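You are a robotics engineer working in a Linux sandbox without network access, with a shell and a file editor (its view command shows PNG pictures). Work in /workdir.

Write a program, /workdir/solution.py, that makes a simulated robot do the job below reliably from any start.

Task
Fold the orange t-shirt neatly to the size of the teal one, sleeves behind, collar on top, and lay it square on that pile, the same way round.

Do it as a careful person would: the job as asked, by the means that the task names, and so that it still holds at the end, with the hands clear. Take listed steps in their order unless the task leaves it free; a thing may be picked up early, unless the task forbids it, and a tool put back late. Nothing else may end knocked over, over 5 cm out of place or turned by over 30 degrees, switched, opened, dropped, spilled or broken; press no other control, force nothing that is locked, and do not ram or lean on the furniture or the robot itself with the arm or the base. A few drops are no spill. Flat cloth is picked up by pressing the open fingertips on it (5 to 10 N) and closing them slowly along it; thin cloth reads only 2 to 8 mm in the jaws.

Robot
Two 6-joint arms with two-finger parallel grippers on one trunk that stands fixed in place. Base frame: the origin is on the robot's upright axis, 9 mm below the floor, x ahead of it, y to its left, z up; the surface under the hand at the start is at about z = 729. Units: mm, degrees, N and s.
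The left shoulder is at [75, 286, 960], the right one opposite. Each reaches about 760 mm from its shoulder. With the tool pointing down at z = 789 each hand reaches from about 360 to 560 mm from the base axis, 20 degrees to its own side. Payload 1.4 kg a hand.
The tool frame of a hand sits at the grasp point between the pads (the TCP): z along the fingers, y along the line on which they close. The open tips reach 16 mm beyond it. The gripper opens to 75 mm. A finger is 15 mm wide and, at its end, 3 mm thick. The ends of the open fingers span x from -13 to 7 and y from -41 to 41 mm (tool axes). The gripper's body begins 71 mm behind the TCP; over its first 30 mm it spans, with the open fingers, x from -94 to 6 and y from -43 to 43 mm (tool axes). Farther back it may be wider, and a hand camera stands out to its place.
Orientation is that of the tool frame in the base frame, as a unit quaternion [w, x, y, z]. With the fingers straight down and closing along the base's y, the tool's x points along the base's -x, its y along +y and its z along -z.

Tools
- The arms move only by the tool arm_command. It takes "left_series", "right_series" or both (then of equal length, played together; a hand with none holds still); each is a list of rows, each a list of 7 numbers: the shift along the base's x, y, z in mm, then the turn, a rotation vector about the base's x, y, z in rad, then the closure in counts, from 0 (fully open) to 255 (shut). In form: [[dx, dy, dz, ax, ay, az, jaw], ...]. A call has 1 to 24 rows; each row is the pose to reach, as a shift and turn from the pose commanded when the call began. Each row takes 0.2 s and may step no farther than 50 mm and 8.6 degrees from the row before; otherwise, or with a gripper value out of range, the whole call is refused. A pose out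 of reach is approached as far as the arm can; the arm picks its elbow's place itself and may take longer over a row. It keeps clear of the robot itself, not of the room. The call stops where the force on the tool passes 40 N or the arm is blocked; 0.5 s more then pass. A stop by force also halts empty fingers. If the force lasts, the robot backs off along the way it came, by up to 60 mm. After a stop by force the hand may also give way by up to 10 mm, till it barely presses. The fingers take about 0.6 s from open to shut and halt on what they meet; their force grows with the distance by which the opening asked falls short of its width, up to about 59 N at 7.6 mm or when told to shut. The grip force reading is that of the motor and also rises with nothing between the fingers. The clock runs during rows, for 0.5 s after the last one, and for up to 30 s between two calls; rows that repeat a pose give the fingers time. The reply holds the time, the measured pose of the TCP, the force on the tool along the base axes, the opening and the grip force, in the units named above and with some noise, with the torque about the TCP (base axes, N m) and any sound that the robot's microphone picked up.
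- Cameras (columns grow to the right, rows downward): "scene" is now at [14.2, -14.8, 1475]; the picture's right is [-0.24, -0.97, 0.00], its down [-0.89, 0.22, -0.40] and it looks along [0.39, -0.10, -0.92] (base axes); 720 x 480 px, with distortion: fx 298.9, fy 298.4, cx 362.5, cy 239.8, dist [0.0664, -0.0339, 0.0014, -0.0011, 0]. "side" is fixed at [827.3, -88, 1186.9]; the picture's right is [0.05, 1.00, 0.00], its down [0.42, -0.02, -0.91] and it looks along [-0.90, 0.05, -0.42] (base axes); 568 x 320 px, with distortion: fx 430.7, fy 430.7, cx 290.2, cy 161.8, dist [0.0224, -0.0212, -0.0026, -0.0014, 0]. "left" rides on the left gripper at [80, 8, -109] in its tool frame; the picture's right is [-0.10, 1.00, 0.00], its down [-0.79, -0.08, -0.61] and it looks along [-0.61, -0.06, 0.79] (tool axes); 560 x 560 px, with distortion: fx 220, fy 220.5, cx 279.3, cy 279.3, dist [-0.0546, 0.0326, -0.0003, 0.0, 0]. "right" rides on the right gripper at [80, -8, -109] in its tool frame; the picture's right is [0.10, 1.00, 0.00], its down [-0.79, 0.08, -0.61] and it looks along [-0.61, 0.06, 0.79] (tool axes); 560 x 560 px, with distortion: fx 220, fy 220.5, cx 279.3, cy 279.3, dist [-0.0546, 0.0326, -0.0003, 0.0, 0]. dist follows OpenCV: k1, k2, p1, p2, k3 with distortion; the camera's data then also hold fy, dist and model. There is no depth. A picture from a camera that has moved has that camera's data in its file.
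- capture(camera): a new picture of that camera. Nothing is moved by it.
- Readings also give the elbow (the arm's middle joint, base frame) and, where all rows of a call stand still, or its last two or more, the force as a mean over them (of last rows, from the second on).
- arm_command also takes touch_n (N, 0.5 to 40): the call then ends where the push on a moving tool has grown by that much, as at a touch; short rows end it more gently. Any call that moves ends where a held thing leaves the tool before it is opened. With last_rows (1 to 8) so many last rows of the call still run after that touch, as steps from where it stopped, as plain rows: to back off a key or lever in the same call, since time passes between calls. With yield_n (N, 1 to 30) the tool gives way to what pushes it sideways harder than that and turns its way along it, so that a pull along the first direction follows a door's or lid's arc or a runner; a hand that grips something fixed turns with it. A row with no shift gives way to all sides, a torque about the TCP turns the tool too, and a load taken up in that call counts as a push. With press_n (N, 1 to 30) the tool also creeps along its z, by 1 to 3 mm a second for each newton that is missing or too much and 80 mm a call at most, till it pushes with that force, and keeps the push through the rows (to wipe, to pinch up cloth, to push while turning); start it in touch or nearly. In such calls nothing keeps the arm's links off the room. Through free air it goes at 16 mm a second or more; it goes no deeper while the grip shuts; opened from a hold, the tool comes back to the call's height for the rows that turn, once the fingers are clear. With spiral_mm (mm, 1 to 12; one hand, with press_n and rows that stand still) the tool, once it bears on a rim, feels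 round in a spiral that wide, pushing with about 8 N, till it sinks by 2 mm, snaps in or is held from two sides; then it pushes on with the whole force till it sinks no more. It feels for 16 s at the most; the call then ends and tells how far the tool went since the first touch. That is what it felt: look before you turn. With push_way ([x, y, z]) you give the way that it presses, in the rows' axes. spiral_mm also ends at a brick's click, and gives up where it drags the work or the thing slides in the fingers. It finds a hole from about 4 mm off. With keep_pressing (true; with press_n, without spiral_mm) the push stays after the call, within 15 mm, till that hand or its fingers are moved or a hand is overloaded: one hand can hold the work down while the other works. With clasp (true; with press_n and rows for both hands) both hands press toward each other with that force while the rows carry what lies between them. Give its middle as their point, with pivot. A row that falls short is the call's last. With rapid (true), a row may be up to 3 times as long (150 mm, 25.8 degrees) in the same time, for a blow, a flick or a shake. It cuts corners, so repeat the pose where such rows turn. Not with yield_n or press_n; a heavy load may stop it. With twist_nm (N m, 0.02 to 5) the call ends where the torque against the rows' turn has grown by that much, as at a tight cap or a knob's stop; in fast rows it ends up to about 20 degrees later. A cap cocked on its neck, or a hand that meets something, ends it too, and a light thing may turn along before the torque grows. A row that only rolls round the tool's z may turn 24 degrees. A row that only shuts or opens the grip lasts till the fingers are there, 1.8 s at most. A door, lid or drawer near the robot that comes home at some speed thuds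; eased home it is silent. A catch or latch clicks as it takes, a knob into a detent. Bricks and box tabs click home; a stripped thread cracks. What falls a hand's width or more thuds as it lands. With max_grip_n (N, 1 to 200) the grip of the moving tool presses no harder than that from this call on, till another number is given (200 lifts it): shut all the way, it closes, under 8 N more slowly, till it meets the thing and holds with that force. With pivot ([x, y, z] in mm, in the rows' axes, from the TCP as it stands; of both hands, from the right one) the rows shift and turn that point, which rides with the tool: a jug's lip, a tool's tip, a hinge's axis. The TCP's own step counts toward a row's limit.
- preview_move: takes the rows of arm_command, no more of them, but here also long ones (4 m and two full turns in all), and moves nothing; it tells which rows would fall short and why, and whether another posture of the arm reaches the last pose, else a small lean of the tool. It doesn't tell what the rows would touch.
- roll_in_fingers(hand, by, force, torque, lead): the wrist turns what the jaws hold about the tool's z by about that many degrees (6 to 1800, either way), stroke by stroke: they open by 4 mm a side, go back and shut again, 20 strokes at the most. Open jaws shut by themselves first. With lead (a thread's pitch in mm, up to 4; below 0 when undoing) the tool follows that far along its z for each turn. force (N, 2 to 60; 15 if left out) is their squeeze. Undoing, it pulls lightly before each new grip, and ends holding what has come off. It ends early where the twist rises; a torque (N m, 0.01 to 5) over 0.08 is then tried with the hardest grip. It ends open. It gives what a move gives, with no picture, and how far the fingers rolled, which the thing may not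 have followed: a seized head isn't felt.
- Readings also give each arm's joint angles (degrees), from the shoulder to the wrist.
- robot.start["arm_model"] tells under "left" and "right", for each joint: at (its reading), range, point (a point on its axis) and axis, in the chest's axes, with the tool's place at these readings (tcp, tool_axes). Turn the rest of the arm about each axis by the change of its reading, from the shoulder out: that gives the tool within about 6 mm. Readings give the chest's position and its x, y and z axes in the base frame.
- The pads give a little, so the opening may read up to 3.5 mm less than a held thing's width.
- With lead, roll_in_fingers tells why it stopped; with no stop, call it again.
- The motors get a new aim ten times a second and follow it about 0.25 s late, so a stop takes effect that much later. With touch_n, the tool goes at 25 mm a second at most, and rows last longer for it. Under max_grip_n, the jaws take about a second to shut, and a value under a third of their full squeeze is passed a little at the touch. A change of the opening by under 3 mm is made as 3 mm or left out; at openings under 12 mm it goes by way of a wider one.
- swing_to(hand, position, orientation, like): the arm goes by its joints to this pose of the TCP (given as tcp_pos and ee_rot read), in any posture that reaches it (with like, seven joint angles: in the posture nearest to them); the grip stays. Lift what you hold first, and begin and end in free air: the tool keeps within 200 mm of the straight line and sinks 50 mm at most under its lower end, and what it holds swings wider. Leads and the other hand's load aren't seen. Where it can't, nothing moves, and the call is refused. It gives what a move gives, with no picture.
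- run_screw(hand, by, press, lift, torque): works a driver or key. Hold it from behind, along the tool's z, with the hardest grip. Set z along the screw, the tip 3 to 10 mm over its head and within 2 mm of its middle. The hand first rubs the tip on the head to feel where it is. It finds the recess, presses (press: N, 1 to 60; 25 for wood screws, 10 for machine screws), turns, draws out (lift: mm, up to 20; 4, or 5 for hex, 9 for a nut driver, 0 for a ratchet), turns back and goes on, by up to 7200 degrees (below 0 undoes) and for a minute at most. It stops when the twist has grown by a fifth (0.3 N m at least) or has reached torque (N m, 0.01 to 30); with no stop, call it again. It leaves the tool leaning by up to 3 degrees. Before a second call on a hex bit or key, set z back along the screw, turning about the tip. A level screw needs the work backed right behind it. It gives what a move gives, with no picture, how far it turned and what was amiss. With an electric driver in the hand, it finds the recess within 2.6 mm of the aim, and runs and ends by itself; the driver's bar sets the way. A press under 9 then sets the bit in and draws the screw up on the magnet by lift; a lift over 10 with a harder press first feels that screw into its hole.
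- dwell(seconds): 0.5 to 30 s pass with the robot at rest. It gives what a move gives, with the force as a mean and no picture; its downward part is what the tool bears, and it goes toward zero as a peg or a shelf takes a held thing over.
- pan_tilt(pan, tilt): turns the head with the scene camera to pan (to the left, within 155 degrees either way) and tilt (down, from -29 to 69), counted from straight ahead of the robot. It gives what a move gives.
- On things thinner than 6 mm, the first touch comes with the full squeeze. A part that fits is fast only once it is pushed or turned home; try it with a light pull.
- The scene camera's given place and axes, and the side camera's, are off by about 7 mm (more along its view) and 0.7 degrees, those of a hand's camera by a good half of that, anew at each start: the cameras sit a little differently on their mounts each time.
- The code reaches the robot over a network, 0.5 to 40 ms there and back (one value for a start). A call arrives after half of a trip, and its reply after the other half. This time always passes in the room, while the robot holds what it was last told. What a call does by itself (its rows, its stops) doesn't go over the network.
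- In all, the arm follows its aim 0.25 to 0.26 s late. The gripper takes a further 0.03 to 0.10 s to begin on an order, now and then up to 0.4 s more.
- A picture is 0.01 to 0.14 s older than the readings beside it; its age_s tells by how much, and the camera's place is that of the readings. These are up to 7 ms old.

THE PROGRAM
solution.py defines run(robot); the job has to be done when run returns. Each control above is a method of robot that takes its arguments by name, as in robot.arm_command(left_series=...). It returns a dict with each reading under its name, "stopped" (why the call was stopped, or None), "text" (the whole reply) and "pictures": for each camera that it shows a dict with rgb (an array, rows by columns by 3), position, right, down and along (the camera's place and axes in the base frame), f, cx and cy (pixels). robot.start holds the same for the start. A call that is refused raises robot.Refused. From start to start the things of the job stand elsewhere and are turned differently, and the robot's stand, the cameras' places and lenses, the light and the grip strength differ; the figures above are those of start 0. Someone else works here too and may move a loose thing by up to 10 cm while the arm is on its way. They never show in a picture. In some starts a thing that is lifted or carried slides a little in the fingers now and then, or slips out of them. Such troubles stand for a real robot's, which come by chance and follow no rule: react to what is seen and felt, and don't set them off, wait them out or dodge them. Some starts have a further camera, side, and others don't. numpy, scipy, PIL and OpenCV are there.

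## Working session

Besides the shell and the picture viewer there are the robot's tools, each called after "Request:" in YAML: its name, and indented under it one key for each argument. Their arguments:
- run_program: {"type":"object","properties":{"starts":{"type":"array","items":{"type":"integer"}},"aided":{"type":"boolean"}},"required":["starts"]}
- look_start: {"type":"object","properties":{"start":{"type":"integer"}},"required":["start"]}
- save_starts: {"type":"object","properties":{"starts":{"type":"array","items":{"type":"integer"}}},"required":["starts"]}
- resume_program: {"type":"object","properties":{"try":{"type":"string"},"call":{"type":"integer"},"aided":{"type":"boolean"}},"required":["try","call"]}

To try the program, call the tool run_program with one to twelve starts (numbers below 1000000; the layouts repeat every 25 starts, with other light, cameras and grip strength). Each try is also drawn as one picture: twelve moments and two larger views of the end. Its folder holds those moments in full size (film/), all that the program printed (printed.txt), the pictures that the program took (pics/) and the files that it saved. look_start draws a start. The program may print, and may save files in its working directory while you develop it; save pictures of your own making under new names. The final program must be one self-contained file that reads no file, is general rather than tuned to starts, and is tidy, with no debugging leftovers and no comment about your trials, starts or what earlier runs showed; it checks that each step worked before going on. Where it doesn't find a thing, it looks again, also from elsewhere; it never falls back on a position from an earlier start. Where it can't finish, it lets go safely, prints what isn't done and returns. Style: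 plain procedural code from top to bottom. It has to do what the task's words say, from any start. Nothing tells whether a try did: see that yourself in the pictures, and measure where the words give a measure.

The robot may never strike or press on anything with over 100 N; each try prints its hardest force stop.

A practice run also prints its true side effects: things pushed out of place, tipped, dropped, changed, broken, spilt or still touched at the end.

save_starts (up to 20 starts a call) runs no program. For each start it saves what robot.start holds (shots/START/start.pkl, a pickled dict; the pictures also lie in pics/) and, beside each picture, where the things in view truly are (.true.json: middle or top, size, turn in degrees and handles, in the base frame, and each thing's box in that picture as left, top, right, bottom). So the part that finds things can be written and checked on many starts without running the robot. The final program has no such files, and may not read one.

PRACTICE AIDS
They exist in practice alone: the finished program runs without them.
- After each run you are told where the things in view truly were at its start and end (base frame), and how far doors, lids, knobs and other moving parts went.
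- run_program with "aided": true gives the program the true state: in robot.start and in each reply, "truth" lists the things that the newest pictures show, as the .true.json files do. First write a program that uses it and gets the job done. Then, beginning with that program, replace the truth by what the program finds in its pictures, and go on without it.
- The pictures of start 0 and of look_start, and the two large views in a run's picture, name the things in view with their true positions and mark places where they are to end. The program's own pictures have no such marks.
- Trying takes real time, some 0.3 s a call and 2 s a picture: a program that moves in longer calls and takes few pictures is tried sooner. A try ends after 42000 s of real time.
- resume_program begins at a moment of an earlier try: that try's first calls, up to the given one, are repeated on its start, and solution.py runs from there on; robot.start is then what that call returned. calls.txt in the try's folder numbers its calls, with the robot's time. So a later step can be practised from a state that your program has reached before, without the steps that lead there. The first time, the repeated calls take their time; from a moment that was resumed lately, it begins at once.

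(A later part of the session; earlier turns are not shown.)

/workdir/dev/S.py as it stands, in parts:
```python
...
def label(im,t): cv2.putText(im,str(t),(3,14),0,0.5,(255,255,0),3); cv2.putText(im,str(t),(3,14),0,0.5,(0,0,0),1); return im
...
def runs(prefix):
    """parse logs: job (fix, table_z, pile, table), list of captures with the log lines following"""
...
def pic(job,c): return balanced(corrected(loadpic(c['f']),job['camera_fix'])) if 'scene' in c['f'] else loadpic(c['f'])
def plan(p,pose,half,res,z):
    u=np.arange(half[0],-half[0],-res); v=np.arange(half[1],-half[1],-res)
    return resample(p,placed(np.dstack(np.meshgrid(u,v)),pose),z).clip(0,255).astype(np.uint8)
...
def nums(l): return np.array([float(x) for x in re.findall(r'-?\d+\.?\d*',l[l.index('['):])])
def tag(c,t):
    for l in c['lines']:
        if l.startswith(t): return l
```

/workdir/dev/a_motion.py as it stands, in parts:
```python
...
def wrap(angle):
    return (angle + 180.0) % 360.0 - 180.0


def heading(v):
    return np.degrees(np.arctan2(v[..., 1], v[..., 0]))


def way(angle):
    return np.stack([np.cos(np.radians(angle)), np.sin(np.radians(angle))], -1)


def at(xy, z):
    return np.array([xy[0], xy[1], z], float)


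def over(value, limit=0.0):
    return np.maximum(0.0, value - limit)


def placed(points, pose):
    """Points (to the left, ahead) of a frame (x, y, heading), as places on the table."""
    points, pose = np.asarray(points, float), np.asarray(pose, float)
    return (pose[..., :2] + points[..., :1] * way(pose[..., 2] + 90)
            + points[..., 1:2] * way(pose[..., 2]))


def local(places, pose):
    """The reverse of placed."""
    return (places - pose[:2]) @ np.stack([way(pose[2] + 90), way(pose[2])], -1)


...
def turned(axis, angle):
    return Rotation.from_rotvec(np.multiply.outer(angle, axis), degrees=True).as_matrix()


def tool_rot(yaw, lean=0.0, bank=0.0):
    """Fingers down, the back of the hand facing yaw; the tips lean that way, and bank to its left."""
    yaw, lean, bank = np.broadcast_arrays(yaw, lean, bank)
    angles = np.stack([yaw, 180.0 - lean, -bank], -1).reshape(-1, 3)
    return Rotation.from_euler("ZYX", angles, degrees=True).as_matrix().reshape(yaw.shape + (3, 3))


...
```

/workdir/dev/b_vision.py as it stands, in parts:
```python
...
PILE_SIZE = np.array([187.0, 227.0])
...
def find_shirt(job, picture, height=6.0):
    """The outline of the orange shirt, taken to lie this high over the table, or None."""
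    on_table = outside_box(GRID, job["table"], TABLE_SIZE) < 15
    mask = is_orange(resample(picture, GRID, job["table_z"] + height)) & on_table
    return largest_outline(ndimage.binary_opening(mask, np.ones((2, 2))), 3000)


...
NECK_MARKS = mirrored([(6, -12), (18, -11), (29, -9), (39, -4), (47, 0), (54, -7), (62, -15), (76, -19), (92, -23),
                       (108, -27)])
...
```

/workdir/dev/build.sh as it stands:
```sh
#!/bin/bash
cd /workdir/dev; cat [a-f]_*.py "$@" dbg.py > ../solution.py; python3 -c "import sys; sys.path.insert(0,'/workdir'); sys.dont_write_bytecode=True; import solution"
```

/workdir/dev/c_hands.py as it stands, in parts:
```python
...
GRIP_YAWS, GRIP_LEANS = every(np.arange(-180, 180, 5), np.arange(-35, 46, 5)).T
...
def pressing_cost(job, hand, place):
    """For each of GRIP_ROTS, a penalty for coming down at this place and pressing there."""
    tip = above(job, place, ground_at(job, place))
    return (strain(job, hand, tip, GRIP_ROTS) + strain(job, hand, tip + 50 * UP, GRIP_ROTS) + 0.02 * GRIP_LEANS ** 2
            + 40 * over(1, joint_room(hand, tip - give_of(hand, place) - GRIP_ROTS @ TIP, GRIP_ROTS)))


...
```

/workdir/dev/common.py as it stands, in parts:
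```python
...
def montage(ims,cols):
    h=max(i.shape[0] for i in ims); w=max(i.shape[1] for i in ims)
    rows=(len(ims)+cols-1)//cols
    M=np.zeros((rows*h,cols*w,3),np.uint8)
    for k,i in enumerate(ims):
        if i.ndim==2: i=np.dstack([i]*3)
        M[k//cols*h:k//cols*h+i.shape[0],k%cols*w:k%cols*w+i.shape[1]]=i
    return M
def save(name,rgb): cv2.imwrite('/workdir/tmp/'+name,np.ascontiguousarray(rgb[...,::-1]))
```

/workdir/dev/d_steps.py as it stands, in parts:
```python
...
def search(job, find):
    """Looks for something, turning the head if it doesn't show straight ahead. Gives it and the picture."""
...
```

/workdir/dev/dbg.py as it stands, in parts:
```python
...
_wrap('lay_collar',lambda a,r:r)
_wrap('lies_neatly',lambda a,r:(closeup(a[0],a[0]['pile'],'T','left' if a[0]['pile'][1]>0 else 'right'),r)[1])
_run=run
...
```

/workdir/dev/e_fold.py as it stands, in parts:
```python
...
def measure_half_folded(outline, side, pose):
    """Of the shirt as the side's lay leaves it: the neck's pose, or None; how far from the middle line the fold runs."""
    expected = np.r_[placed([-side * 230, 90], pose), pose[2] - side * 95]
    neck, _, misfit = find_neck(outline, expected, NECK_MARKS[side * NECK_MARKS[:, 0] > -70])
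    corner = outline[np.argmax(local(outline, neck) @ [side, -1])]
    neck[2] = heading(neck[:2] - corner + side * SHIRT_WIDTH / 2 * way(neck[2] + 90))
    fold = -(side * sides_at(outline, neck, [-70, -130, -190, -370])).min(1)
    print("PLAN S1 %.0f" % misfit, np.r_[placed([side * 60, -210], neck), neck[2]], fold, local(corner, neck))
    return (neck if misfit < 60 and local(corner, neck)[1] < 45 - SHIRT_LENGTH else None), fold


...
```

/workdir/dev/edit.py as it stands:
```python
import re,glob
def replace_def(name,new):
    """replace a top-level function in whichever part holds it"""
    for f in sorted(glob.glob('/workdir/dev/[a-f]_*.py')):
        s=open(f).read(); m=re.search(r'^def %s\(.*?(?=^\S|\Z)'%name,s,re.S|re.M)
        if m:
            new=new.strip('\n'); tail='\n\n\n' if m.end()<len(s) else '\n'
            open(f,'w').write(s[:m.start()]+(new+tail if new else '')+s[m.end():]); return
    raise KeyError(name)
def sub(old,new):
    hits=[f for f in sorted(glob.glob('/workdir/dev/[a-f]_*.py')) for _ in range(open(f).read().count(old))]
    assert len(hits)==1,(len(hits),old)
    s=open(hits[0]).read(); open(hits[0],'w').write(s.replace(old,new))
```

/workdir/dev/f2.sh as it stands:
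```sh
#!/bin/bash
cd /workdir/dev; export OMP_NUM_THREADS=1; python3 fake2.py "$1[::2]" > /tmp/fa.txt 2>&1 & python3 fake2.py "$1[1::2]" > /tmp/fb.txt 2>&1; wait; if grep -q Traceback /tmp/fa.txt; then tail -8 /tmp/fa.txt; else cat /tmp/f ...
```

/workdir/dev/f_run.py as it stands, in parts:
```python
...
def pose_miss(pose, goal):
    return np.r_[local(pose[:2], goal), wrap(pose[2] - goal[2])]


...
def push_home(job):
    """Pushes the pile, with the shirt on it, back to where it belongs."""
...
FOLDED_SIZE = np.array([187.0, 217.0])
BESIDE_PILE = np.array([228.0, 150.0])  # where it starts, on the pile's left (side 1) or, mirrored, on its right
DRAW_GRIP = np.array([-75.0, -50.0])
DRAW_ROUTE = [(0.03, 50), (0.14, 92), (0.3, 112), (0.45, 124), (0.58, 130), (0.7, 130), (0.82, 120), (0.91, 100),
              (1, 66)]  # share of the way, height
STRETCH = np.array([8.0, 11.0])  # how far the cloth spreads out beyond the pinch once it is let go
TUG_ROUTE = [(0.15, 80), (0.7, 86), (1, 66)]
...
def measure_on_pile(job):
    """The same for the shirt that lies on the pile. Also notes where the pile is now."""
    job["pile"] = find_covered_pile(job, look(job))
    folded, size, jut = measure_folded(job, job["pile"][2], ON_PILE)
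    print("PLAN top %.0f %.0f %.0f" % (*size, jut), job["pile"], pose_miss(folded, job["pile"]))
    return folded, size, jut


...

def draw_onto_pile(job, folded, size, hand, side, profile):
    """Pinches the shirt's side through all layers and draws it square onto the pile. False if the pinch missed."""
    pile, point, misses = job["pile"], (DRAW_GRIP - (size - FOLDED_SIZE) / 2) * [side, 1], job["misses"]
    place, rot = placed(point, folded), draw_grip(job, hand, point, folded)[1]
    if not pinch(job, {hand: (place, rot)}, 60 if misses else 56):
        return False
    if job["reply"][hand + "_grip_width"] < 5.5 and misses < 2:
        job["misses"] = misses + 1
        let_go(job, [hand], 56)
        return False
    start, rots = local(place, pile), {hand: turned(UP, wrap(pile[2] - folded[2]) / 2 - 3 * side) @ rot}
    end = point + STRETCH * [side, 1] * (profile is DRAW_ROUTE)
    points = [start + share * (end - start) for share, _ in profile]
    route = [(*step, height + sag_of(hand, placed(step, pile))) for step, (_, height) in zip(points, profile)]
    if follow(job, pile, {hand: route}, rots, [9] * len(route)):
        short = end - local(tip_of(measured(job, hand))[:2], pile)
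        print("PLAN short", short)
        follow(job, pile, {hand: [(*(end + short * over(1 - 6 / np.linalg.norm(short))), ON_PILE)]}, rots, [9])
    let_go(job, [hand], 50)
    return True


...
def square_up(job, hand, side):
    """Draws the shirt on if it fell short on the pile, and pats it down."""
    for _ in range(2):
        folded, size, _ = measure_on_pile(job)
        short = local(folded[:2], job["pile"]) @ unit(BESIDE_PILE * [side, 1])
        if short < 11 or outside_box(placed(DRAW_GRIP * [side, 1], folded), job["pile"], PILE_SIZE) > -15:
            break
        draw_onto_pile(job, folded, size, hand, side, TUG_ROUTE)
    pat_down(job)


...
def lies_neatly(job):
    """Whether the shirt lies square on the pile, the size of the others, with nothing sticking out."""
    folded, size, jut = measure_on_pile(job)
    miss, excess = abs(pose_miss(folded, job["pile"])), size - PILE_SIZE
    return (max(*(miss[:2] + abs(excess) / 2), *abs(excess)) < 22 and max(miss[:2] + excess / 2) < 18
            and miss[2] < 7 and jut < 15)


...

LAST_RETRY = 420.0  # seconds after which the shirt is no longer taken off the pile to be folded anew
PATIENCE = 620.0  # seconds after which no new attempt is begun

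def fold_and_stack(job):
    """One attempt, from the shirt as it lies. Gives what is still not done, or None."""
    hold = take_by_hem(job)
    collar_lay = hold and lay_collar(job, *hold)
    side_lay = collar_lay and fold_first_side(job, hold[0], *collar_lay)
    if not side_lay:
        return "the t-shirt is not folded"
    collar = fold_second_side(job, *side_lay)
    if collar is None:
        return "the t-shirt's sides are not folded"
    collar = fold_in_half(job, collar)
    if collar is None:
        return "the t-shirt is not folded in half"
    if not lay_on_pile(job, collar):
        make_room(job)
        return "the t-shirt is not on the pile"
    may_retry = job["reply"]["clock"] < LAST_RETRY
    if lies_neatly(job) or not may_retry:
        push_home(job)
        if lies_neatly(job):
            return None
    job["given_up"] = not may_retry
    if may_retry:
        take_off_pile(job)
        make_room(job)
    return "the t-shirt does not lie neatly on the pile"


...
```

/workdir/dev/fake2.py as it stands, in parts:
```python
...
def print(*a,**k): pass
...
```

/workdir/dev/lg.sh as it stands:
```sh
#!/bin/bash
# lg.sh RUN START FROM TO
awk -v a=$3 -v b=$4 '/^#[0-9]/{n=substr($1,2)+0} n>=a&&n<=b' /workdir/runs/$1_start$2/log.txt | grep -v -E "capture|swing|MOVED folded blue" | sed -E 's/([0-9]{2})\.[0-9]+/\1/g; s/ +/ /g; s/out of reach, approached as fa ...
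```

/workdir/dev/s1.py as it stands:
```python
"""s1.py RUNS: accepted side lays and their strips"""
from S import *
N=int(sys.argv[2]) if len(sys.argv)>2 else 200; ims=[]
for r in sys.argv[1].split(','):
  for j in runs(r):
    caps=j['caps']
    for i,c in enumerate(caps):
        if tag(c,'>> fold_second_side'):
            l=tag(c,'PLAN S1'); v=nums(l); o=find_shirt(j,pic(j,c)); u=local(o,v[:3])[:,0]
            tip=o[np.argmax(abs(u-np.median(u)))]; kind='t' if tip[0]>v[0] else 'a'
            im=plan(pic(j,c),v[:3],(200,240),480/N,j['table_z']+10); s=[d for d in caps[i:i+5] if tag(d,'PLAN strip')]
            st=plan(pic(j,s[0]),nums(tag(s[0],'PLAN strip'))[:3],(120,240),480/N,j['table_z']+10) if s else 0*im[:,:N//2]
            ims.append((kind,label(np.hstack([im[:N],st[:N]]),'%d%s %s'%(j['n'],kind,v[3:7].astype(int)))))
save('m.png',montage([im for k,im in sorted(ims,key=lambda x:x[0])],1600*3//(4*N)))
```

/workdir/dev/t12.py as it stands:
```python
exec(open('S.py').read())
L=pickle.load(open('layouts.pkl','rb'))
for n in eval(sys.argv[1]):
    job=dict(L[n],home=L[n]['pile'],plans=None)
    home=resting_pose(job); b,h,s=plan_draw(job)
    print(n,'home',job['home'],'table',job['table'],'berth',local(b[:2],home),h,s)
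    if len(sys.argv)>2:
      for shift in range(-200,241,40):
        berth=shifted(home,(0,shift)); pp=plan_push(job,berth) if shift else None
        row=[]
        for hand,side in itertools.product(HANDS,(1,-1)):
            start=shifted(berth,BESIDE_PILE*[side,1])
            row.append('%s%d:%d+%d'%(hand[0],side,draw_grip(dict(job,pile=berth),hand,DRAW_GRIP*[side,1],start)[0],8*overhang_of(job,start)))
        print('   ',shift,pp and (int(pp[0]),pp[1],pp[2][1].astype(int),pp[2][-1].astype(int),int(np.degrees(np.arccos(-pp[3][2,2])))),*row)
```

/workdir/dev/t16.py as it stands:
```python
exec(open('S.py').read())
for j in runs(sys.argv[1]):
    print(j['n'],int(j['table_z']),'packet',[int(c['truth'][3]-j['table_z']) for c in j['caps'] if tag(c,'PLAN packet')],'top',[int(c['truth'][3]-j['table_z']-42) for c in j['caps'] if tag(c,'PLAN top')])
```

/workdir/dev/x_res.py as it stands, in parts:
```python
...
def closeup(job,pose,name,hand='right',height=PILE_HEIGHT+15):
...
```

```bash
cd /workdir/dev && cat pl.py | head -30; for s in 444 446 434; do echo == $s; grep 'PLAN S1\|PLAN face\|PLAN strip\|PLAN packet' ../runs/075_start$s/log.txt | cut -c1-110 | awk '!s[substr($0,1,9) substr($0,13,4)]++' | head -20; done; python3 pl.py 075 S1 6 "[434,444,446]" 260
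```

```text
"""pl.py RUN names cols [starts] [size]: plan views of the PLAN/CLOSE/end pictures with these names"""
from S import *
names=sys.argv[2].split(','); cols=int(sys.argv[3]); N=int(sys.argv[5]) if len(sys.argv)>5 else 1500//cols; ims=[]
for r in sys.argv[1].split(','):
  for j in runs(r):
    if len(sys.argv)>4 and sys.argv[4] and j['n'] not in eval(sys.argv[4]): continue
    for c in j['caps']:
        for l in c['lines']:
            w=l.split()
            if len(w)>2 and w[0] in('PLAN','CLOSE','STEP') and w[1] in names:
                v=nums(l); H=150 if w[0]!='PLAN' or w[1] in('packet','top') else 250; z=v[3] if w[0]=='CLOSE' else 56 if w[1] in('end','top') else 10
                im=plan(pic(j,c),v[:3],(H,H),2*H/N,j['table_z']+z)[:N,:N].copy(); q=lambda v:tuple((N/2+np.array(v)*N/2/H).astype(int).tolist())
                if H==150: cv2.rectangle(im,q((-92,-111)),q((92,111)),(0,0,255))
                if w[1] in('collar','neck'): cv2.circle(im,q((0,-100)),2,(0,0,255))
                ims.append(label(im,'%d '%j['n']+l[len(w[0])+1:l.index('[')].replace('collar ','')))
save('m.png',montage(ims[:48],cols))
== 444
PLAN S1 59 [548.77 198.18  78.1 ] [140.21 136.93 135.19 109.6 ] [ 149.87 -388.55]
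PLAN face -1 0.15972887
PLAN S1 59 [597.87 200.2   65.04] [ 62.13  73.92  84.73 100.38] [ 150.88 -426.79]
PLAN S1 53 [593.21 194.17  64.48] [60.61 70.12 79.81 95.28] [ 150.85 -426.41]
PLAN S1 50 [591.71 192.13  65.32] [63.06 70.92 80.6  95.08] [ 150.85 -423.56]
PLAN S1 58 [603.54 176.27  66.17] [81.36 85.91 88.2  83.33] [ 150.33 -425.1 ]
PLAN face 1 0.6200849
PLAN S1 61 [603.23 176.49  66.28] [81.43 86.45 88.6  83.6 ] [ 150.39 -425.  ]
== 446
PLAN S1 20 [498.94 196.54  72.5 ] [116.1  120.89 123.67 101.8 ] [ 150.99 -430.08]
PLAN face 1 0.7709433
PLAN S1 21 [499.06 196.53  72.47] [115.92 120.74 123.55 101.77] [ 150.98 -430.15]
PLAN S1 31 [514.04 193.05  74.06] [97.68 95.2  91.35 82.54] [ 150.98 -430.51]
PLAN face -1 0.38750857
PLAN S1 28 [513.83 192.98  74.11] [97.99 95.18 91.56 82.58] [ 150.99 -430.3 ]
PLAN strip 182 435 [561.7  170.51  71.97] [178.98 180.93 177.75 175.85 172.04 172.09 169.52 165.1  166.38]
PLAN strip 183 437 [484.1  234.35 132.  ] [178.39 182.7  179.73 176.01 171.55 172.89 172.89 167.39 167.39]
PLAN packet 190 223 4 [645.58  82.35 305.51] [ 39.61  19.41 -49.94] right 1
PLAN packet 181 230 3 [627.39  39.88 356.86] [-4.41  5.01  1.29] right 1
PLAN S1 63 [505.99 200.48  71.42] [100.44 101.24 102.02  86.04] [ 151.   -428.88]
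PLAN S1 60 [506.04 200.96  71.45] [100.62 101.39 101.5   86.05] [ 151.  -429.3]
== 434
PLAN S1 17 [517.56  -7.95  94.49] [106.18 105.47 100.77  64.57] [ 150.58 -423.61]
PLAN face 1 0.694481
PLAN S1 10 [507.43 -10.27  94.48] [110.29 109.59 106.9   90.85] [ 150.99 -431.3 ]
PLAN face -1 0.4056601
PLAN S1 9 [508.48 -10.4   94.68] [111.26 109.01 105.94  89.25] [ 150.99 -432.92]
PLAN S1 15 [524.47 -11.24  96.01] [105.37  93.13  86.85  75.96] [ 150.89 -438.5 ]
PLAN face 1 0.5439774
PLAN S1 13 [511.95  -4.95  93.82] [116.   102.03  95.9   85.91] [ 150.9  -431.48]
PLAN face -1 0.30315167
PLAN strip 194 437 [568.37 -10.67  87.11] [194.16 188.27 184.37 180.58 184.57 184.57 182.57 182.57 180.48]
PLAN strip 192 449 [438.55  12.56 166.96] [178.54 183.93 182.44 181.39 182.29 183.34 181.98 181.53 177.49]
PLAN packet 192 226 5 [603.68 -20.35 352.21] [ 112.84 -131.27   41.32] right 1
PLAN packet 195 228 8 [ 611.71 -188.67  320.23] [8.74 1.17 9.34] right 1
PLAN packet 194 229 7 [ 600.54 -198.95  312.03] [-6.5   1.68  1.12] right 1
PLAN S1 13 [551.16 -33.25  88.26] [116.77 114.6  112.3   85.84] [ 150.53 -429.6 ]
PLAN face 1 0.64461756
PLAN S1 13 [550.91 -33.32  88.33] [117.18 114.94 112.57  85.95] [ 150.55 -429.41]
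PLAN S1 15 [548.75 -38.26  91.58] [115.28 109.62 105.96  91.  ] [ 150.95 -433.31]
PLAN face -1 0.28943256
PLAN S1 16 [549.62 -38.66  91.86] [115.11 111.17 105.22  89.4 ] [ 150.94 -434.51]
```

View /workdir/tmp/m.png

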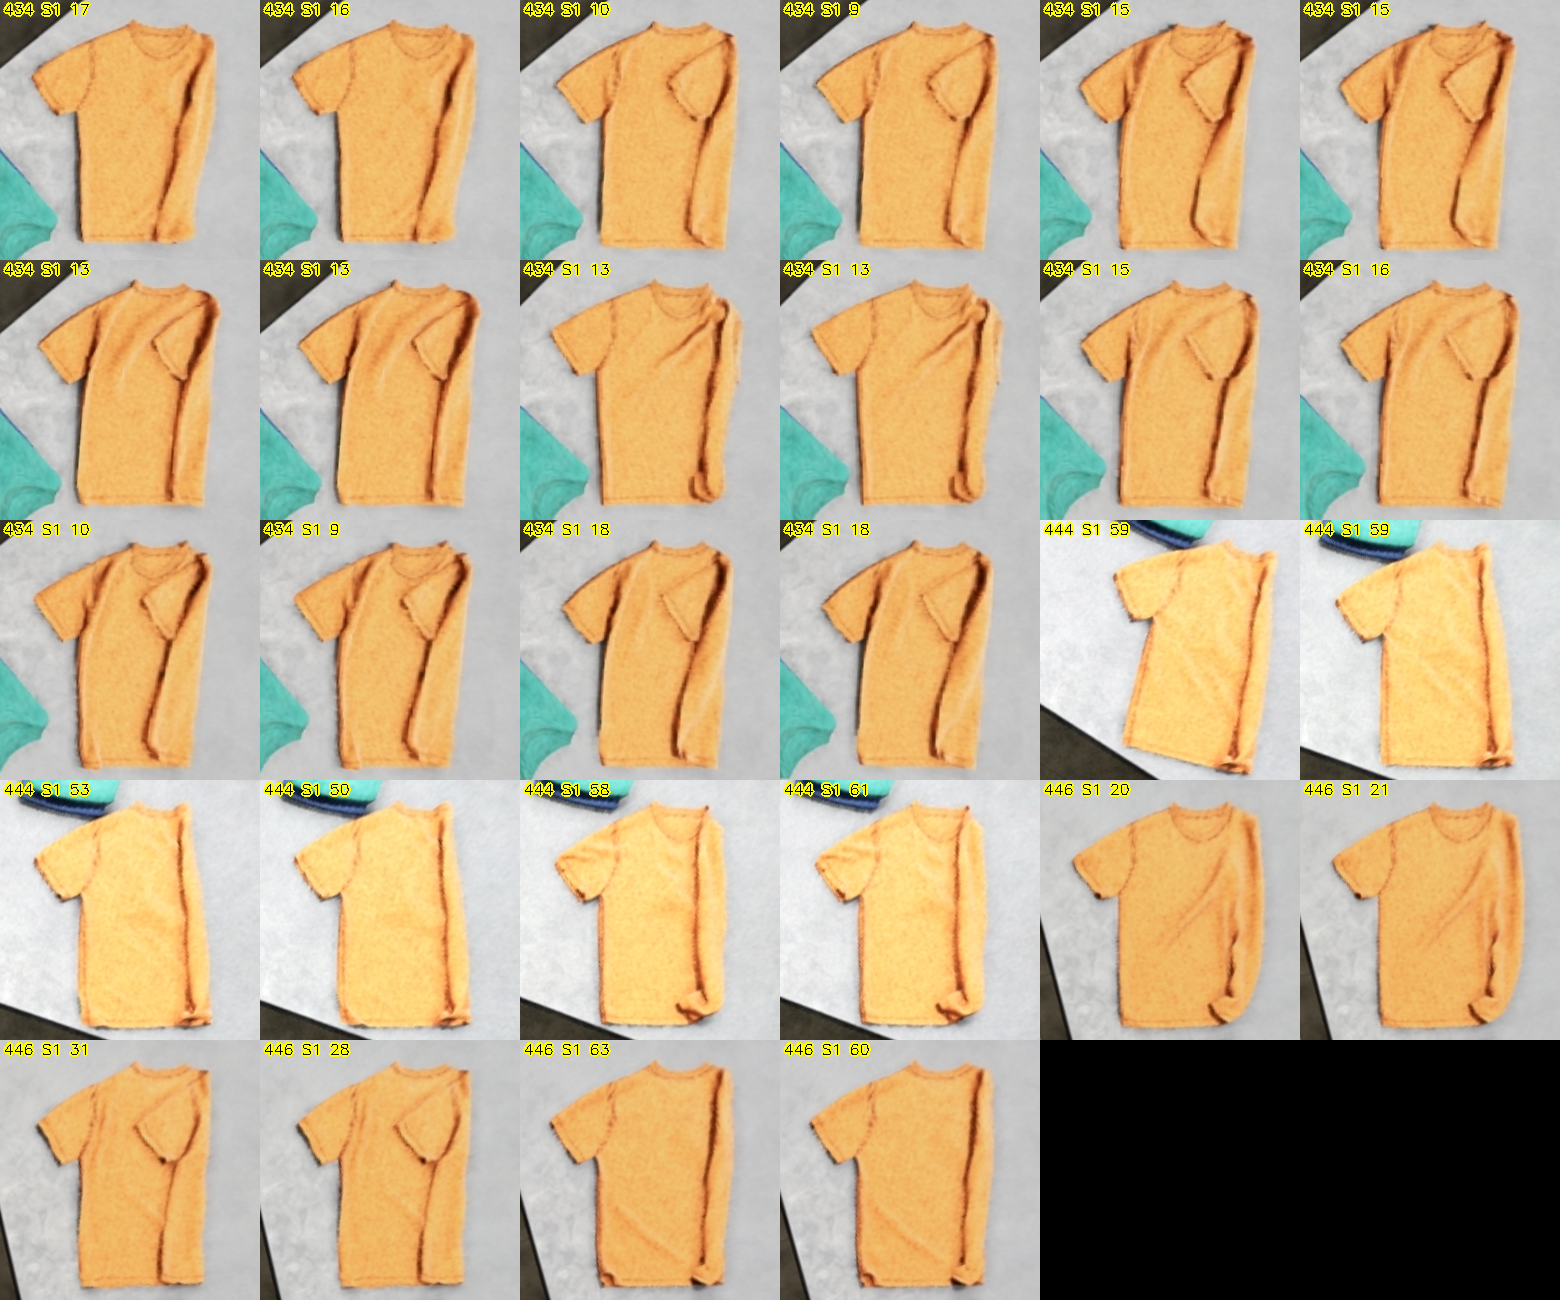

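```bash
cd /workdir/dev && ./lg.sh 075 444 148 182 | grep -v 'w75\|capture' | cut -c1-170 | head -40; cat > t19.py <<'EOF'
exec(open('S.py').read())
ims=[]
for r in sys.argv[1].split(','):
  for j in runs(r):
    for c in j['caps']:
        l=tag(c,'PLAN S1')
        if l and float(l.split()[2])>float(sys.argv[2]) and (tag(c,'PLAN face') or float(l.split()[2])>=60):
            v=nums(l); p=pic(j,c); o=find_shirt(j,p); side=np.sign(v[7]); neck=np.r_[placed([-side*60,210],v[:3]),v[2]]
            mid=np.r_[placed([side*40,-30],neck),neck[2]]
            im=plan(p,mid,(190,70),1,j['table_z']+6).copy()
            for q in local(o,mid): cv2.circle(im,(int(190-q[0]),int(70-q[1])),0,(0,160,0))
            for q in local(placed(NECK_MARKS[side*NECK_MARKS[:,0]>-70],neck),mid): cv2.circle(im,(int(190-q[0]),int(70-q[1])),2,(0,0,255))
            ims.append(label(im,'%d %s'%(j['n'],l.split()[2])))
print(len(ims)); save('m.png',montage(ims[:24],4))
EOF
python3 t19.py 070,075 34
```

```text
#148 t273 n3 | l [496 43 767] F[-1 0 0] w42
#149 t275 n5 | l [494 42 740] F[ 7 -4 8] w41
#150 t281 n1 | l [493 43 739] F[-1 1 7] w3.6
<< pinch l [495. 45.] yaw10 lean5 True
>> lay_side
#151 t283 n9 | l [ 487 96 1056] F[ 7 -3 4] w3.6 | r [ 300 -117 1057] F[-2 -2 -4] w2.4
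#152 t286 n8 | l [ 332 369 1134] F[2 1 2] w3.6 | r [ 274 4 1137] F[-1 -2 -4] w2.4
#153 t290 n12 | l [744 300 750] F[2 0 2] w3.6 | r [682 -60 746] F[ 8 5 -2] w2.4
#154 t294 n15 | r [598 -44 757] F[-9 -5 2] w2.4
#155 t295 n1 | l [746 296 752] F[0 0 2] w33 | r [596 -45 756] F[-4 -2 1] w34
#156 t296 n5 | l [715 296 888] F[-3 0 -2] w33 | r [585 -52 901] F[9 4 1] w34
#157 t299 n12 | l [189 541 995] F[3 4 2] w33 | r [ 187 -541 996] F[ 3 -3 3] w34
PLAN S1 59 [548 198 78 ] [140 136 135 109 ] [ 149 -388]
PLAN face -1 0.15972887
PLAN S1 59 [597 200 65] [ 62 73 84 100] [ 150 -426]
#160 t304 n12 | l [628 362 872] F[-8 2 1] w42 | r [445 45 872] F[3 4 2] w42
#161 t306 n3 | l [632 363 805] F[0 0 0] w42 | r [449 47 766] F[1 1 2] w42
#162 t308 n5 | l [611 364 745] F[ 8 -1 0] w42 | r [448 47 742] F[ 4 3 10] w42
#163 t313 n1 | l [610 362 744] F[ 4 -1 0] w0.0 | r [447 46 741] F[ 0 -1 8] w4.8
#164 t314 n1 | l [610 363 743] F[ 4 -1 0] w39 | r [455 50 742] F[1 1 8] w39
#165 t316 n6 | l [605 348 893] F[-1 0 -2] w39 | r [437 29 896] F[6 6 2] w39
#166 t319 n12 | l [187 539 996] F[2 5 2] w39 | r [ 190 -540 997] F[ 2 -3 2] w39
<< pinch r [444. 49.] yaw-250 lean10 l [633. 368.] yaw-110 lean-30 False
PLAN S1 53 [593 194 64] [60 70 79 95] [ 150 -426]
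#168 t323 n12 | l [628 359 873] F[-11 2 0] w45 | r [435 46 874] F[2 3 0] w45
#169 t325 n3 | l [632 358 808] F[-11 1 1] w45 | r [442 45 766] F[0 1 1] w45
#170 t325 n5 | l [632 360 802] F[-7 1 2] w45 | r [442 44 749] F[6 7 0] w45 !! left hand : row 1 (row 1: the arm can't take that pose from this posture; short by 4.0 mm an
#171 t327 n1 | l [631 359 796] F[1 0 0] w0.0 | r [439 40 744] F[2 3 0] w3.0
#172 t327 n1 | l [631 359 796] F[-2 0 0] w39 | r [441 42 745] F[3 3 0] w39
#173 t329 n5 | l [621 346 882] F[ 1 0 -2] w39 | r [438 38 903] F[-1 -2 0] w39
#174 t332 n12 | l [185 541 990] F[1 2 0] w39 | r [ 186 -542 996] F[ 3 -4 3] w39
<< pinch r [440. 46.] yaw-250 lean5 l [631. 364.] yaw-110 lean-30 False
PLAN S1 50 [591 192 65] [63 70 80 95] [ 150 -423]
#178 t338 n12 | l [620 359 873] F[-10 1 -1] w50 | r [442 46 871] F[-1 0 0] w49
#179 t339 n3 | l [627 358 766] F[2 1 0] w50 | r [448 44 765] F[0 1 2] w49
#180 t340 n5 | l [625 357 747] F[ 8 -1 -2] w50 | r [446 42 757] F[-4 -4 2] w49 !! right hand : row 1 (row 1: the arm can't take that pose from this posture; short by 4.0 
#181 t341 n1 | l [623 358 745] F[ 3 -1 0] w0.0 | r [445 41 753] F[1 0 1] w1.8
#182 t343 n1 | l [623 358 744] F[5 0 0] w39 | r [443 38 747] F[-2 -1 0] w39
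11
```

View /workdir/tmp/m.png

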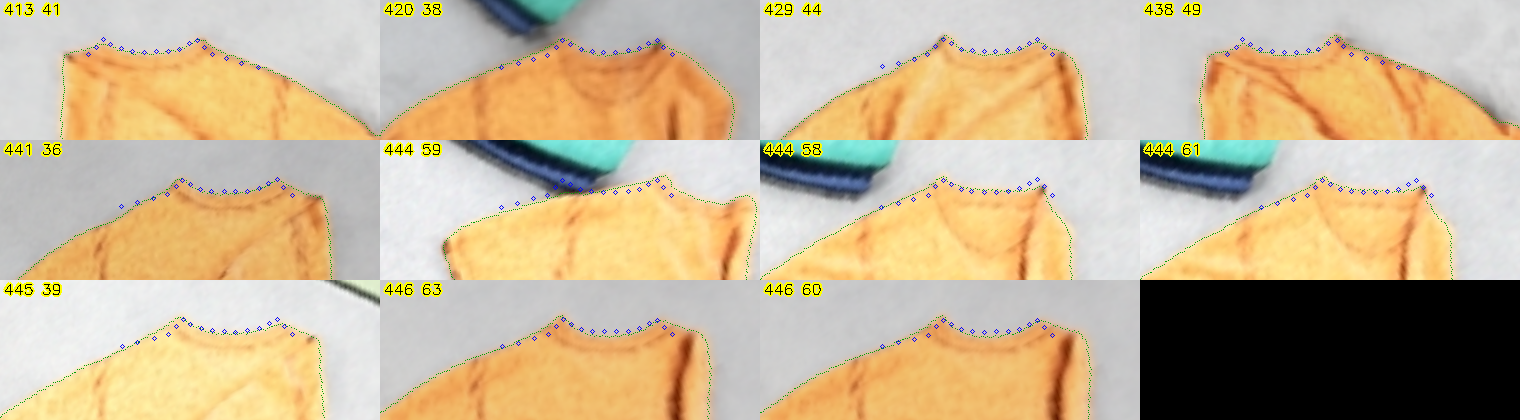

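```bash
cd /workdir/dev && cat > t20.py <<'EOF'
import glob,re,collections
S=collections.defaultdict(list)
for f in sorted(glob.glob('/workdir/runs/0[5-7]*/log.txt')):
    if f.split('/')[3][:3] not in ('052','054','064','070','075'): continue
    L=open(f).read().split('\n')
    for k,l in enumerate(L):
        if l.startswith('<< pinch'):
            line=L[k-1] if l.endswith('True') else next((x for x in L[k-4:k] if ' n1 ' in x),None)
            if not line: continue
            for h,lean in re.findall(r'(\w) \[[^\]]*\] yaw\S+ lean(\S+)',l):
                m=re.search(r'\| %s [^|]*? w(\d+\.\d)'%h,line)
                if m and float(m.group(1))<20: S[5*round(float(lean)/5)].append(float(m.group(1)))
for k in sorted(S): print(k,len(S[k]),'miss',sum(w<0.6 for w in S[k]),'median %.1f'%sorted(S[k])[len(S[k])//2])
EOF
python3 t20.py; python3 pl.py 075 strip,packet 8 "[438,434,441,437]" 190; python3 s1.py 075; python3 t16.py 075
```

```text
-35 4 miss 1 median 2.8
-30 7 miss 2 median 2.2
-25 32 miss 0 median 3.0
-20 14 miss 0 median 3.8
-15 13 miss 0 median 3.9
-10 19 miss 0 median 4.6
-5 20 miss 0 median 4.2
0 449 miss 1 median 3.6
5 35 miss 0 median 3.8
10 37 miss 0 median 3.0
15 46 miss 1 median 3.2
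20 32 miss 1 median 3.1
25 86 miss 5 median 3.8
30 44 miss 1 median 3.4
35 34 miss 1 median 3.1
40 20 miss 1 median 3.3
45 12 miss 0 median 4.0
427 727 packet [41, 40] top [40, 36, 36]
429 725 packet [52, 50, 49, 48, 50, 47, 46, 45] top [48, 35, 50, 36, 36]
434 718 packet [37, 37, 37, 42, 41] top [38, 34, 34, 38, 36, 36]
435 721 packet [44, 41] top [38, 36, 36]
437 709 packet [38, 38, 35] top [37, 33, 33]
438 709 packet [42, 40] top [43, 34, 34]
441 724 packet [43, 40, 40, 44, 45, 45] top [35, 28, 41, 33, 34]
442 716 packet [36, 33] top [36, 33, 33]
444 720 packet [] top []
445 724 packet [39, 40, 40, 46, 46, 46] top [41, 35, 37, 29, 32]
446 732 packet [40, 43] top [38, 26]
449 716 packet [39, 37] top [40, 34, 34]
```

View /workdir/tmp/m.png

```text
The path /workdir/tmp/m.png does not exist. Please provide a valid path.
```

```bash
cd /workdir/dev && python3 pl.py 075 strip,packet 8 "[438,434,429,437]" 190; cat t16.py
```

```text
exec(open('S.py').read())
for j in runs(sys.argv[1]):
    print(j['n'],int(j['table_z']),'packet',[int(c['truth'][3]-j['table_z']) for c in j['caps'] if tag(c,'PLAN packet')],'top',[int(c['truth'][3]-j['table_z']-42) for c in j['caps'] if tag(c,'PLAN top')])
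```

View /workdir/tmp/m.png

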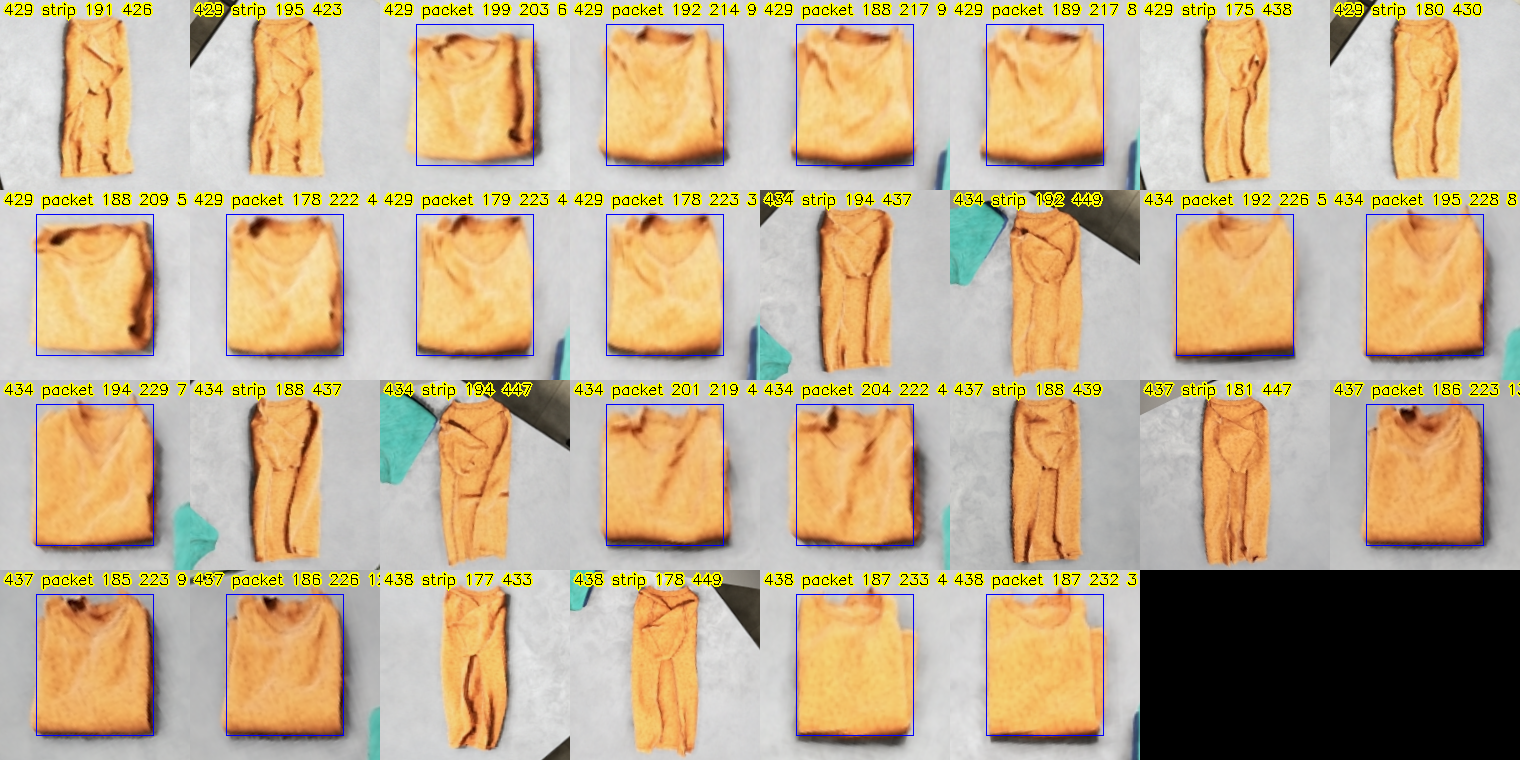

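```bash
cd /workdir/dev && cat > t21.py <<'EOF'
exec(open('S.py').read())
I=lambda v:','.join('%d'%round(x) for x in np.ravel(v))
for r in sys.argv[1].split(','):
  for j in runs(r):
    for a,b in zip(j['caps'],j['caps'][1:]):
        if tag(a,'PLAN strip') and tag(b,'PLAN packet'):
            v=nums(tag(a,'PLAN strip')); s=np.r_[placed([0,210],v[:3]),v[2]]; pk=tag(b,'PLAN packet'); P=nums(pk)[:3]
            n0,n1=(local(np.array(c['truth'][1][:2]),s) for c in (a,b)); h0,h1=(local(np.array(c['truth'][0])[:2,:2],s).mean(0) for c in (a,b))
            s0,s1=(local(np.array(c['truth'][0])[2:,:2],s).mean(0) for c in (a,b))
            print(r,j['n'],'strip',I(s),'w',I([v[3:5].mean(),v[7],v[10:12].mean()]),'L',tag(a,'PLAN strip').split()[3],'neck',I(n0),'->',I(n1),'hem',I(h0),'d',I(h1-h0),'| slip %d'%(n1[0]-n0[0]-(h1-h0)[0]),'packet',*pk.split()[2:5],I(local(P[:2],s)),'%.0f'%wrap(P[2]-s[2]-180))
EOF
python3 t21.py 070,075
```

```text
070 400 strip 246,-215,-154 w 166,165,163 L 442 neck -15,-13 -> -9,-457 hem -7,-421 d -4,-42 | slip 9 packet 175 221 3 0,-396 2
070 403 strip 251,207,153 w 166,165,159 L 447 neck 11,-15 -> 12,-493 hem 2,-434 d 4,-41 | slip -2 packet 176 223 8 -6,-396 1
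070 406 strip 258,13,175 w 174,173,162 L 437 neck 9,-17 -> 7,-473 hem 5,-423 d -4,-32 | slip 2 packet 189 219 6 -14,-374 -2
070 411 strip 380,330,125 w 184,182,179 L 433 neck 5,-13 -> 9,-485 hem -12,-429 d 7,-26 | slip -2 packet 212 219 3 -8,-378 -6
070 412 strip 210,75,173 w 176,183,184 L 442 neck 7,-17 -> 23,-474 hem 3,-435 d -2,-19 | slip 18 packet 190 228 13 -2,-375 -2
070 420 strip 248,165,160 w 184,183,168 L 435 neck -4,-21 -> -7,-477 hem 10,-403 d 12,-81 | slip -14 packet 206 207 7 -15,-414 -11
070 421 strip 373,362,132 w 175,177,182 L 446 neck 9,-14 -> 22,-458 hem 13,-431 d -9,-73 | slip 21 packet 197 200 8 -5,-416 0
070 423 strip 315,-251,-147 w 173,171,164 L 442 neck 2,-17 -> 5,-495 hem -10,-429 d -22,-33 | slip 24 packet 182 229 4 -3,-397 9
075 427 strip 270,92,167 w 181,177,172 L 424 neck 3,-14 -> -4,-502 hem 11,-411 d -13,-63 | slip 5 packet 192 217 4 -11,-399 3
075 429 strip 375,314,128 w 171,177,186 L 423 neck 18,-10 -> 21,-485 hem 5,-410 d 9,-68 | slip -5 packet 199 203 6 -9,-402 -15
075 429 strip 378,317,128 w 172,174,171 L 430 neck 18,-11 -> 23,-495 hem 1,-416 d 12,-81 | slip -7 packet 188 209 5 -15,-411 -15
075 435 strip 264,-232,-152 w 178,166,162 L 438 neck -2,-16 -> -11,-492 hem -1,-428 d -7,-42 | slip -1 packet 187 227 4 1,-397 7
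075 437 strip 256,192,154 w 173,178,166 L 447 neck 14,-15 -> 7,-487 hem 1,-424 d -3,-51 | slip -4 packet 186 223 13 -2,-405 4
075 441 strip 250,266,150 w 184,189,182 L 449 neck 12,-20 -> 10,-491 hem 5,-432 d 1,-47 | slip -2 packet 201 220 3 -12,-394 -4
075 441 strip 250,247,150 w 173,182,173 L 444 neck 16,-19 -> 3,-460 hem 4,-433 d -3,-38 | slip -9 packet 189 218 9 -17,-390 -4
075 445 strip 241,323,152 w 188,181,175 L 446 neck 2,-17 -> 1,-503 hem 14,-431 d -21,-54 | slip 19 packet 194 221 5 -6,-400 3
075 445 strip 240,284,151 w 183,185,182 L 444 neck 12,-18 -> -1,-466 hem -1,-435 d -11,-39 | slip -1 packet 193 220 8 -9,-388 0
075 446 strip 366,364,133 w 178,174,169 L 446 neck 9,-12 -> 9,-487 hem 5,-431 d 1,-32 | slip 0 packet 190 223 4 -15,-397 -7
```

```bash
cd /workdir/dev && python3 - <<'EOF'
from edit import *
sub('BESIDE_PILE = np.array([228.0, 150.0])','BESIDE_PILE = np.array([224.0, 156.0])')
sub('STRETCH = np.array([8.0, 11.0])','STRETCH = np.array([13.0, 13.0])')
sub('''def draw_onto_pile(job, folded, size, hand, side, profile):''','''def swing_of(point, course, rot, collar):
    """By what angle the shirt will swing its collar toward the side it came from, pinched so and drawn along a course."""
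    side = -np.sign(point[0])
    twist = side * wrap(2 * (heading(rot[:, 1]) - 90 - collar)) / 2
    return side * wrap(heading(point) - heading(course)) + 10 * rot[:2, 2] @ way(collar) + 0.35 * (twist + 13)


def draw_onto_pile(job, folded, size, hand, side, profile):''')
sub('''    """Pinches the shirt's side through all layers and draws it square onto the pile. False if the pinch missed."""
''','''    """Pinches the shirt's side through all layers and draws it square onto the pile. False if the pinch missed.

    The way bows out to undo the shirt's swing.
    """
''')
sub('''    end = point + STRETCH * [side, 1] * (profile is DRAW_ROUTE)
    points = [start + share * (end - start) for share, _ in profile]
''','''    end = point + STRETCH * [side, 1] * (1 if profile is DRAW_ROUTE else 0.5)
    course = end - start
    bow = 0.018 * np.clip(swing_of(point, course, rot, folded[2]), -6, 10) * side * np.array([course[1], -course[0]])
    print("PLAN bow %.1f" % swing_of(point, course, rot, folded[2]), bow)
    points = [start + share * course + np.sin(np.pi * share) * bow for share, _ in profile]
''')
sub('if short < 11 or','if short < 17 or')
sub('return (neck if misfit < 60 and','return (neck if misfit < 90 and')
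replace_def('lies_neatly','''def lies_neatly(job, slack=0.0):
    """Whether the shirt lies square on the pile, the size of the others, with nothing sticking out."""
    folded, size, jut = measure_on_pile(job)
    miss, excess = abs(pose_miss(folded, job["pile"])), size - PILE_SIZE
    faults = [*abs(excess), *(miss[:2] + abs(excess) / 2), *(miss[:2] + excess / 2), miss[2], jut]
    return np.all(faults < np.array([22, 22, 22, 22, 18, 18, 7, 15]) + slack)
''')
sub('''    may_retry = job["reply"]["clock"] < LAST_RETRY
    if lies_neatly(job) or not may_retry:
        push_home(job)
        if lies_neatly(job):
            return None
    job["given_up"] = not may_retry
    if may_retry:
''','''    neat, may_retry = lies_neatly(job), job["reply"]["clock"] < LAST_RETRY
    if neat or not may_retry:
        push_home(job)
    if neat and lies_neatly(job, slack=4):
        return None
    job["given_up"] = not may_retry
    if may_retry:
''')
sub('LAST_RETRY = 420.0','LAST_RETRY = 100.0')
sub('PATIENCE = 620.0','PATIENCE = 400.0')
sub('''+ 0.02 * GRIP_LEANS ** 2
            + 40 *''','''+ 0.02 * GRIP_LEANS ** 2
            + 4 * over(-25, GRIP_LEANS) + 40 *''')
s=open('dbg.py').read().replace("(closeup(a[0],a[0]['pile'],'T','left' if a[0]['pile'][1]>0 else 'right'),r)[1])","(a[0].get('_cu')!=a[0]['_att'] and closeup(a[0],a[0]['pile'],'T','left' if a[0]['pile'][1]>0 else 'right'),a[0].update(_cu=a[0]['_att']),r)[2])\n_wrap('square_up',lambda a,r:a[0].update(_att=a[0]['reply']['clock']))")
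open('dbg.py','w').write(s)
EOF
cat > t22.py <<'EOF'
exec(open('S.py').read())
for side in (1,-1):
    point=DRAW_GRIP*[side,1]; course=(STRETCH-BESIDE_PILE)*[side,1]
    for yaw,lean in ((-15,0),(-15,35),(0,35),(165,-20)):
        rot=turned(at(way(20-side*15),0),side*10)@tool_rot(20+side*yaw,lean); s=swing_of(point,course,rot,20)
        print(side,yaw,lean,'%.1f'%s,0.018*s*side*np.array([course[1],-course[0]]))
EOF
python3 t22.py; python3 t8.py "[12,16,19,20]"; python3 t12.py "list(range(25))" | cut -c1-100
```

```text
1 -15 0 -0.7 [ 1.8 -2.6]
1 -15 35 4.8 [-12.3  18.1]
1 0 35 10.3 [-26.5  39.1]
1 165 -20 2.6 [-6.7  9.8]
-1 -15 0 -0.7 [-1.8 -2.6]
-1 -15 35 4.8 [12.3 18.1]
-1 0 35 10.3 [26.5 39.1]
-1 165 -20 2.6 [6.7 9.8]
12
   PLAN pile [470.6 -74.8 -22.6] [ 460.  -350.   -22.6] 13 {'right': array([-20.,   0.])}
   PLAN pile [ 460.  -350.   -22.6] [470.6 -74.8 -22.6] 13 {'right': array([20.,  0.])}
16
   PLAN pile [678.3 -25.9  20.2] [ 610.  -250.    20.2] 100 {'right': array([-40., -65.])}
   PLAN pile [ 610.  -250.    20.2] [490.6 -95.   20.2] 14 {'right': array([20.,  0.])}
   PLAN push [490.6 -95.   20.2] [   0. -200.    0.] 1 right
19
   PLAN pile [715.3 158.6  33.5] [610.  500.   33.5] 128 {'left': array([40.,  0.])}
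   PLAN pile [610.  500.   33.5] [581.9  70.4  33.5] 24 {'left': array([-20., -25.])}
   PLAN push [581.9  70.4  33.5] [  -0. -160.    0.] 9 left
20
   PLAN pile [658.1  77.9  35. ] [ 660. -175.   35.] 171 {'right': array([-40., -65.])}
   PLAN pile [ 660. -175.   35.] [494.3 -36.9  35. ] 36 {'right': array([ 40., -25.])}
   PLAN push [494.3 -36.9  35. ] [  -0. -200.    0.] 0 right
0 home [ 389.  -474.4    1. ] table [467.8 -83.7  -1. ] berth [0. 0.] right 1
1 home [ 264.2 -281.2  -29.6] table [487.8 -81.4 -39. ] berth [ 0. 80.] right 1
2 home [ 357.3 -205.5  -41.5] table [579.7   5.6 -39. ] berth [0. 0.] right 1
3 home [ 420.2 -387.8   27.8] table [ 477.4 -125.6   -2. ] berth [0. 0.] right 1
4 home [ 493.5 -518.4  -16.8] table [ 642.  -142.1    3. ] berth [0. 0.] right 1
5 home [ 435.9 -363.4    9.3] table [589.5 -83.    3. ] berth [0. 0.] right 1
6 home [ 368.4 -252.5  -29.1] table [632.4 -25.  -40. ] berth [0. 0.] right 1
7 home [ 421.1 -333.9   23.9] table [538.  -91.7  -3. ] berth [0. 0.] right 1
8 home [ 154.4 -404.1  -29.4] table [ 423.7 -210.8  -46. ] berth [  0. 160.] right 1
9 home [ 259.9 -184.1  -45.3] table [580.4 -82.1 -47. ] berth [ 0. 80.] right 1
10 home [ 332.9 -462.8  -54.8] table [ 491.9 -315.8  -43. ] berth [0. 0.] right 1
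11 home [ 313.7 -310.9  -13.8] table [677.2 -52.  -40. ] berth [0. 0.] right 1
12 home [470.6 -74.8 -22.6] table [522.7 154.8  -3. ] berth [0. 0.] left 1
13 home [ 216.  -332.7  -12.4] table [ 487.6 -129.1  -45. ] berth [-0. 80.] right 1
14 home [ 446.7 -597.7   26.1] table [ 469.2 -222.    -1. ] berth [0. 0.] right 1
15 home [ 510.9 -617.7   30.9] table [ 555.6 -268.5   -6. ] berth [0. 0.] right 1
16 home [678.3 -25.9  20.2] table [531.1 174.4  40. ] berth [   0. -200.] right 1
17 home [ 313.4 -202.4  -69.7] table [ 567.3 -113.8  -48. ] berth [ 0. 80.] right 1
18 home [ 451.1 -296.5  -29.9] table [517.6 -46.1  -6. ] berth [0. 0.] right 1
19 home [715.3 158.6  33.5] table [544.1 362.1  47. ] berth [  -0. -160.] left 1
20 home [658.1  77.9  35. ] table [487.9 236.4  51. ] berth [  -0. -200.] right 1
21 home [ 457.7 -170.9   -3.7] table [595.1 188.3  -4. ] berth [0. 0.] right 1
22 home [ 494.  -417.6   28.4] table [ 513.9 -193.9   -1. ] berth [0. 0.] right 1
23 home [ 463.  -458.7  -19.5] table [ 639.  -186.7    0. ] berth [0. 0.] right 1
24 home [ 261.9 -381.1  -35.3] table [ 442.3 -199.3  -43. ] berth [ 0. 80.] right 1
```

View /workdir/tmp/m.png

```text
The path /workdir/tmp/m.png does not exist. Please provide a valid path.
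```

```bash
cd /workdir/dev && python3 smoke.py 2>&1 | tail -1; ./f2.sh "[0,21]" | cut -c1-150; ./build.sh x_res.py && mkdir -p bak/r76 && cp [a-f]_*.py bak/r76/
```

```text
ok
 0 t l | S1a c[17] r49 j4 | S1a c[12] r138 j4 | S2 c[8] r75 j5 | H c[188,63] r19 j4 [552 -74  25]True 1| T c[] r404 j6 
21 t r | S1a c[8] r49 j4 | S1a c[12] r121 j4 | S2 c[8] r59 j6 | H c[9126,41] r22 j4 [602 122 325]True 1| T c[] r380 j7 
```

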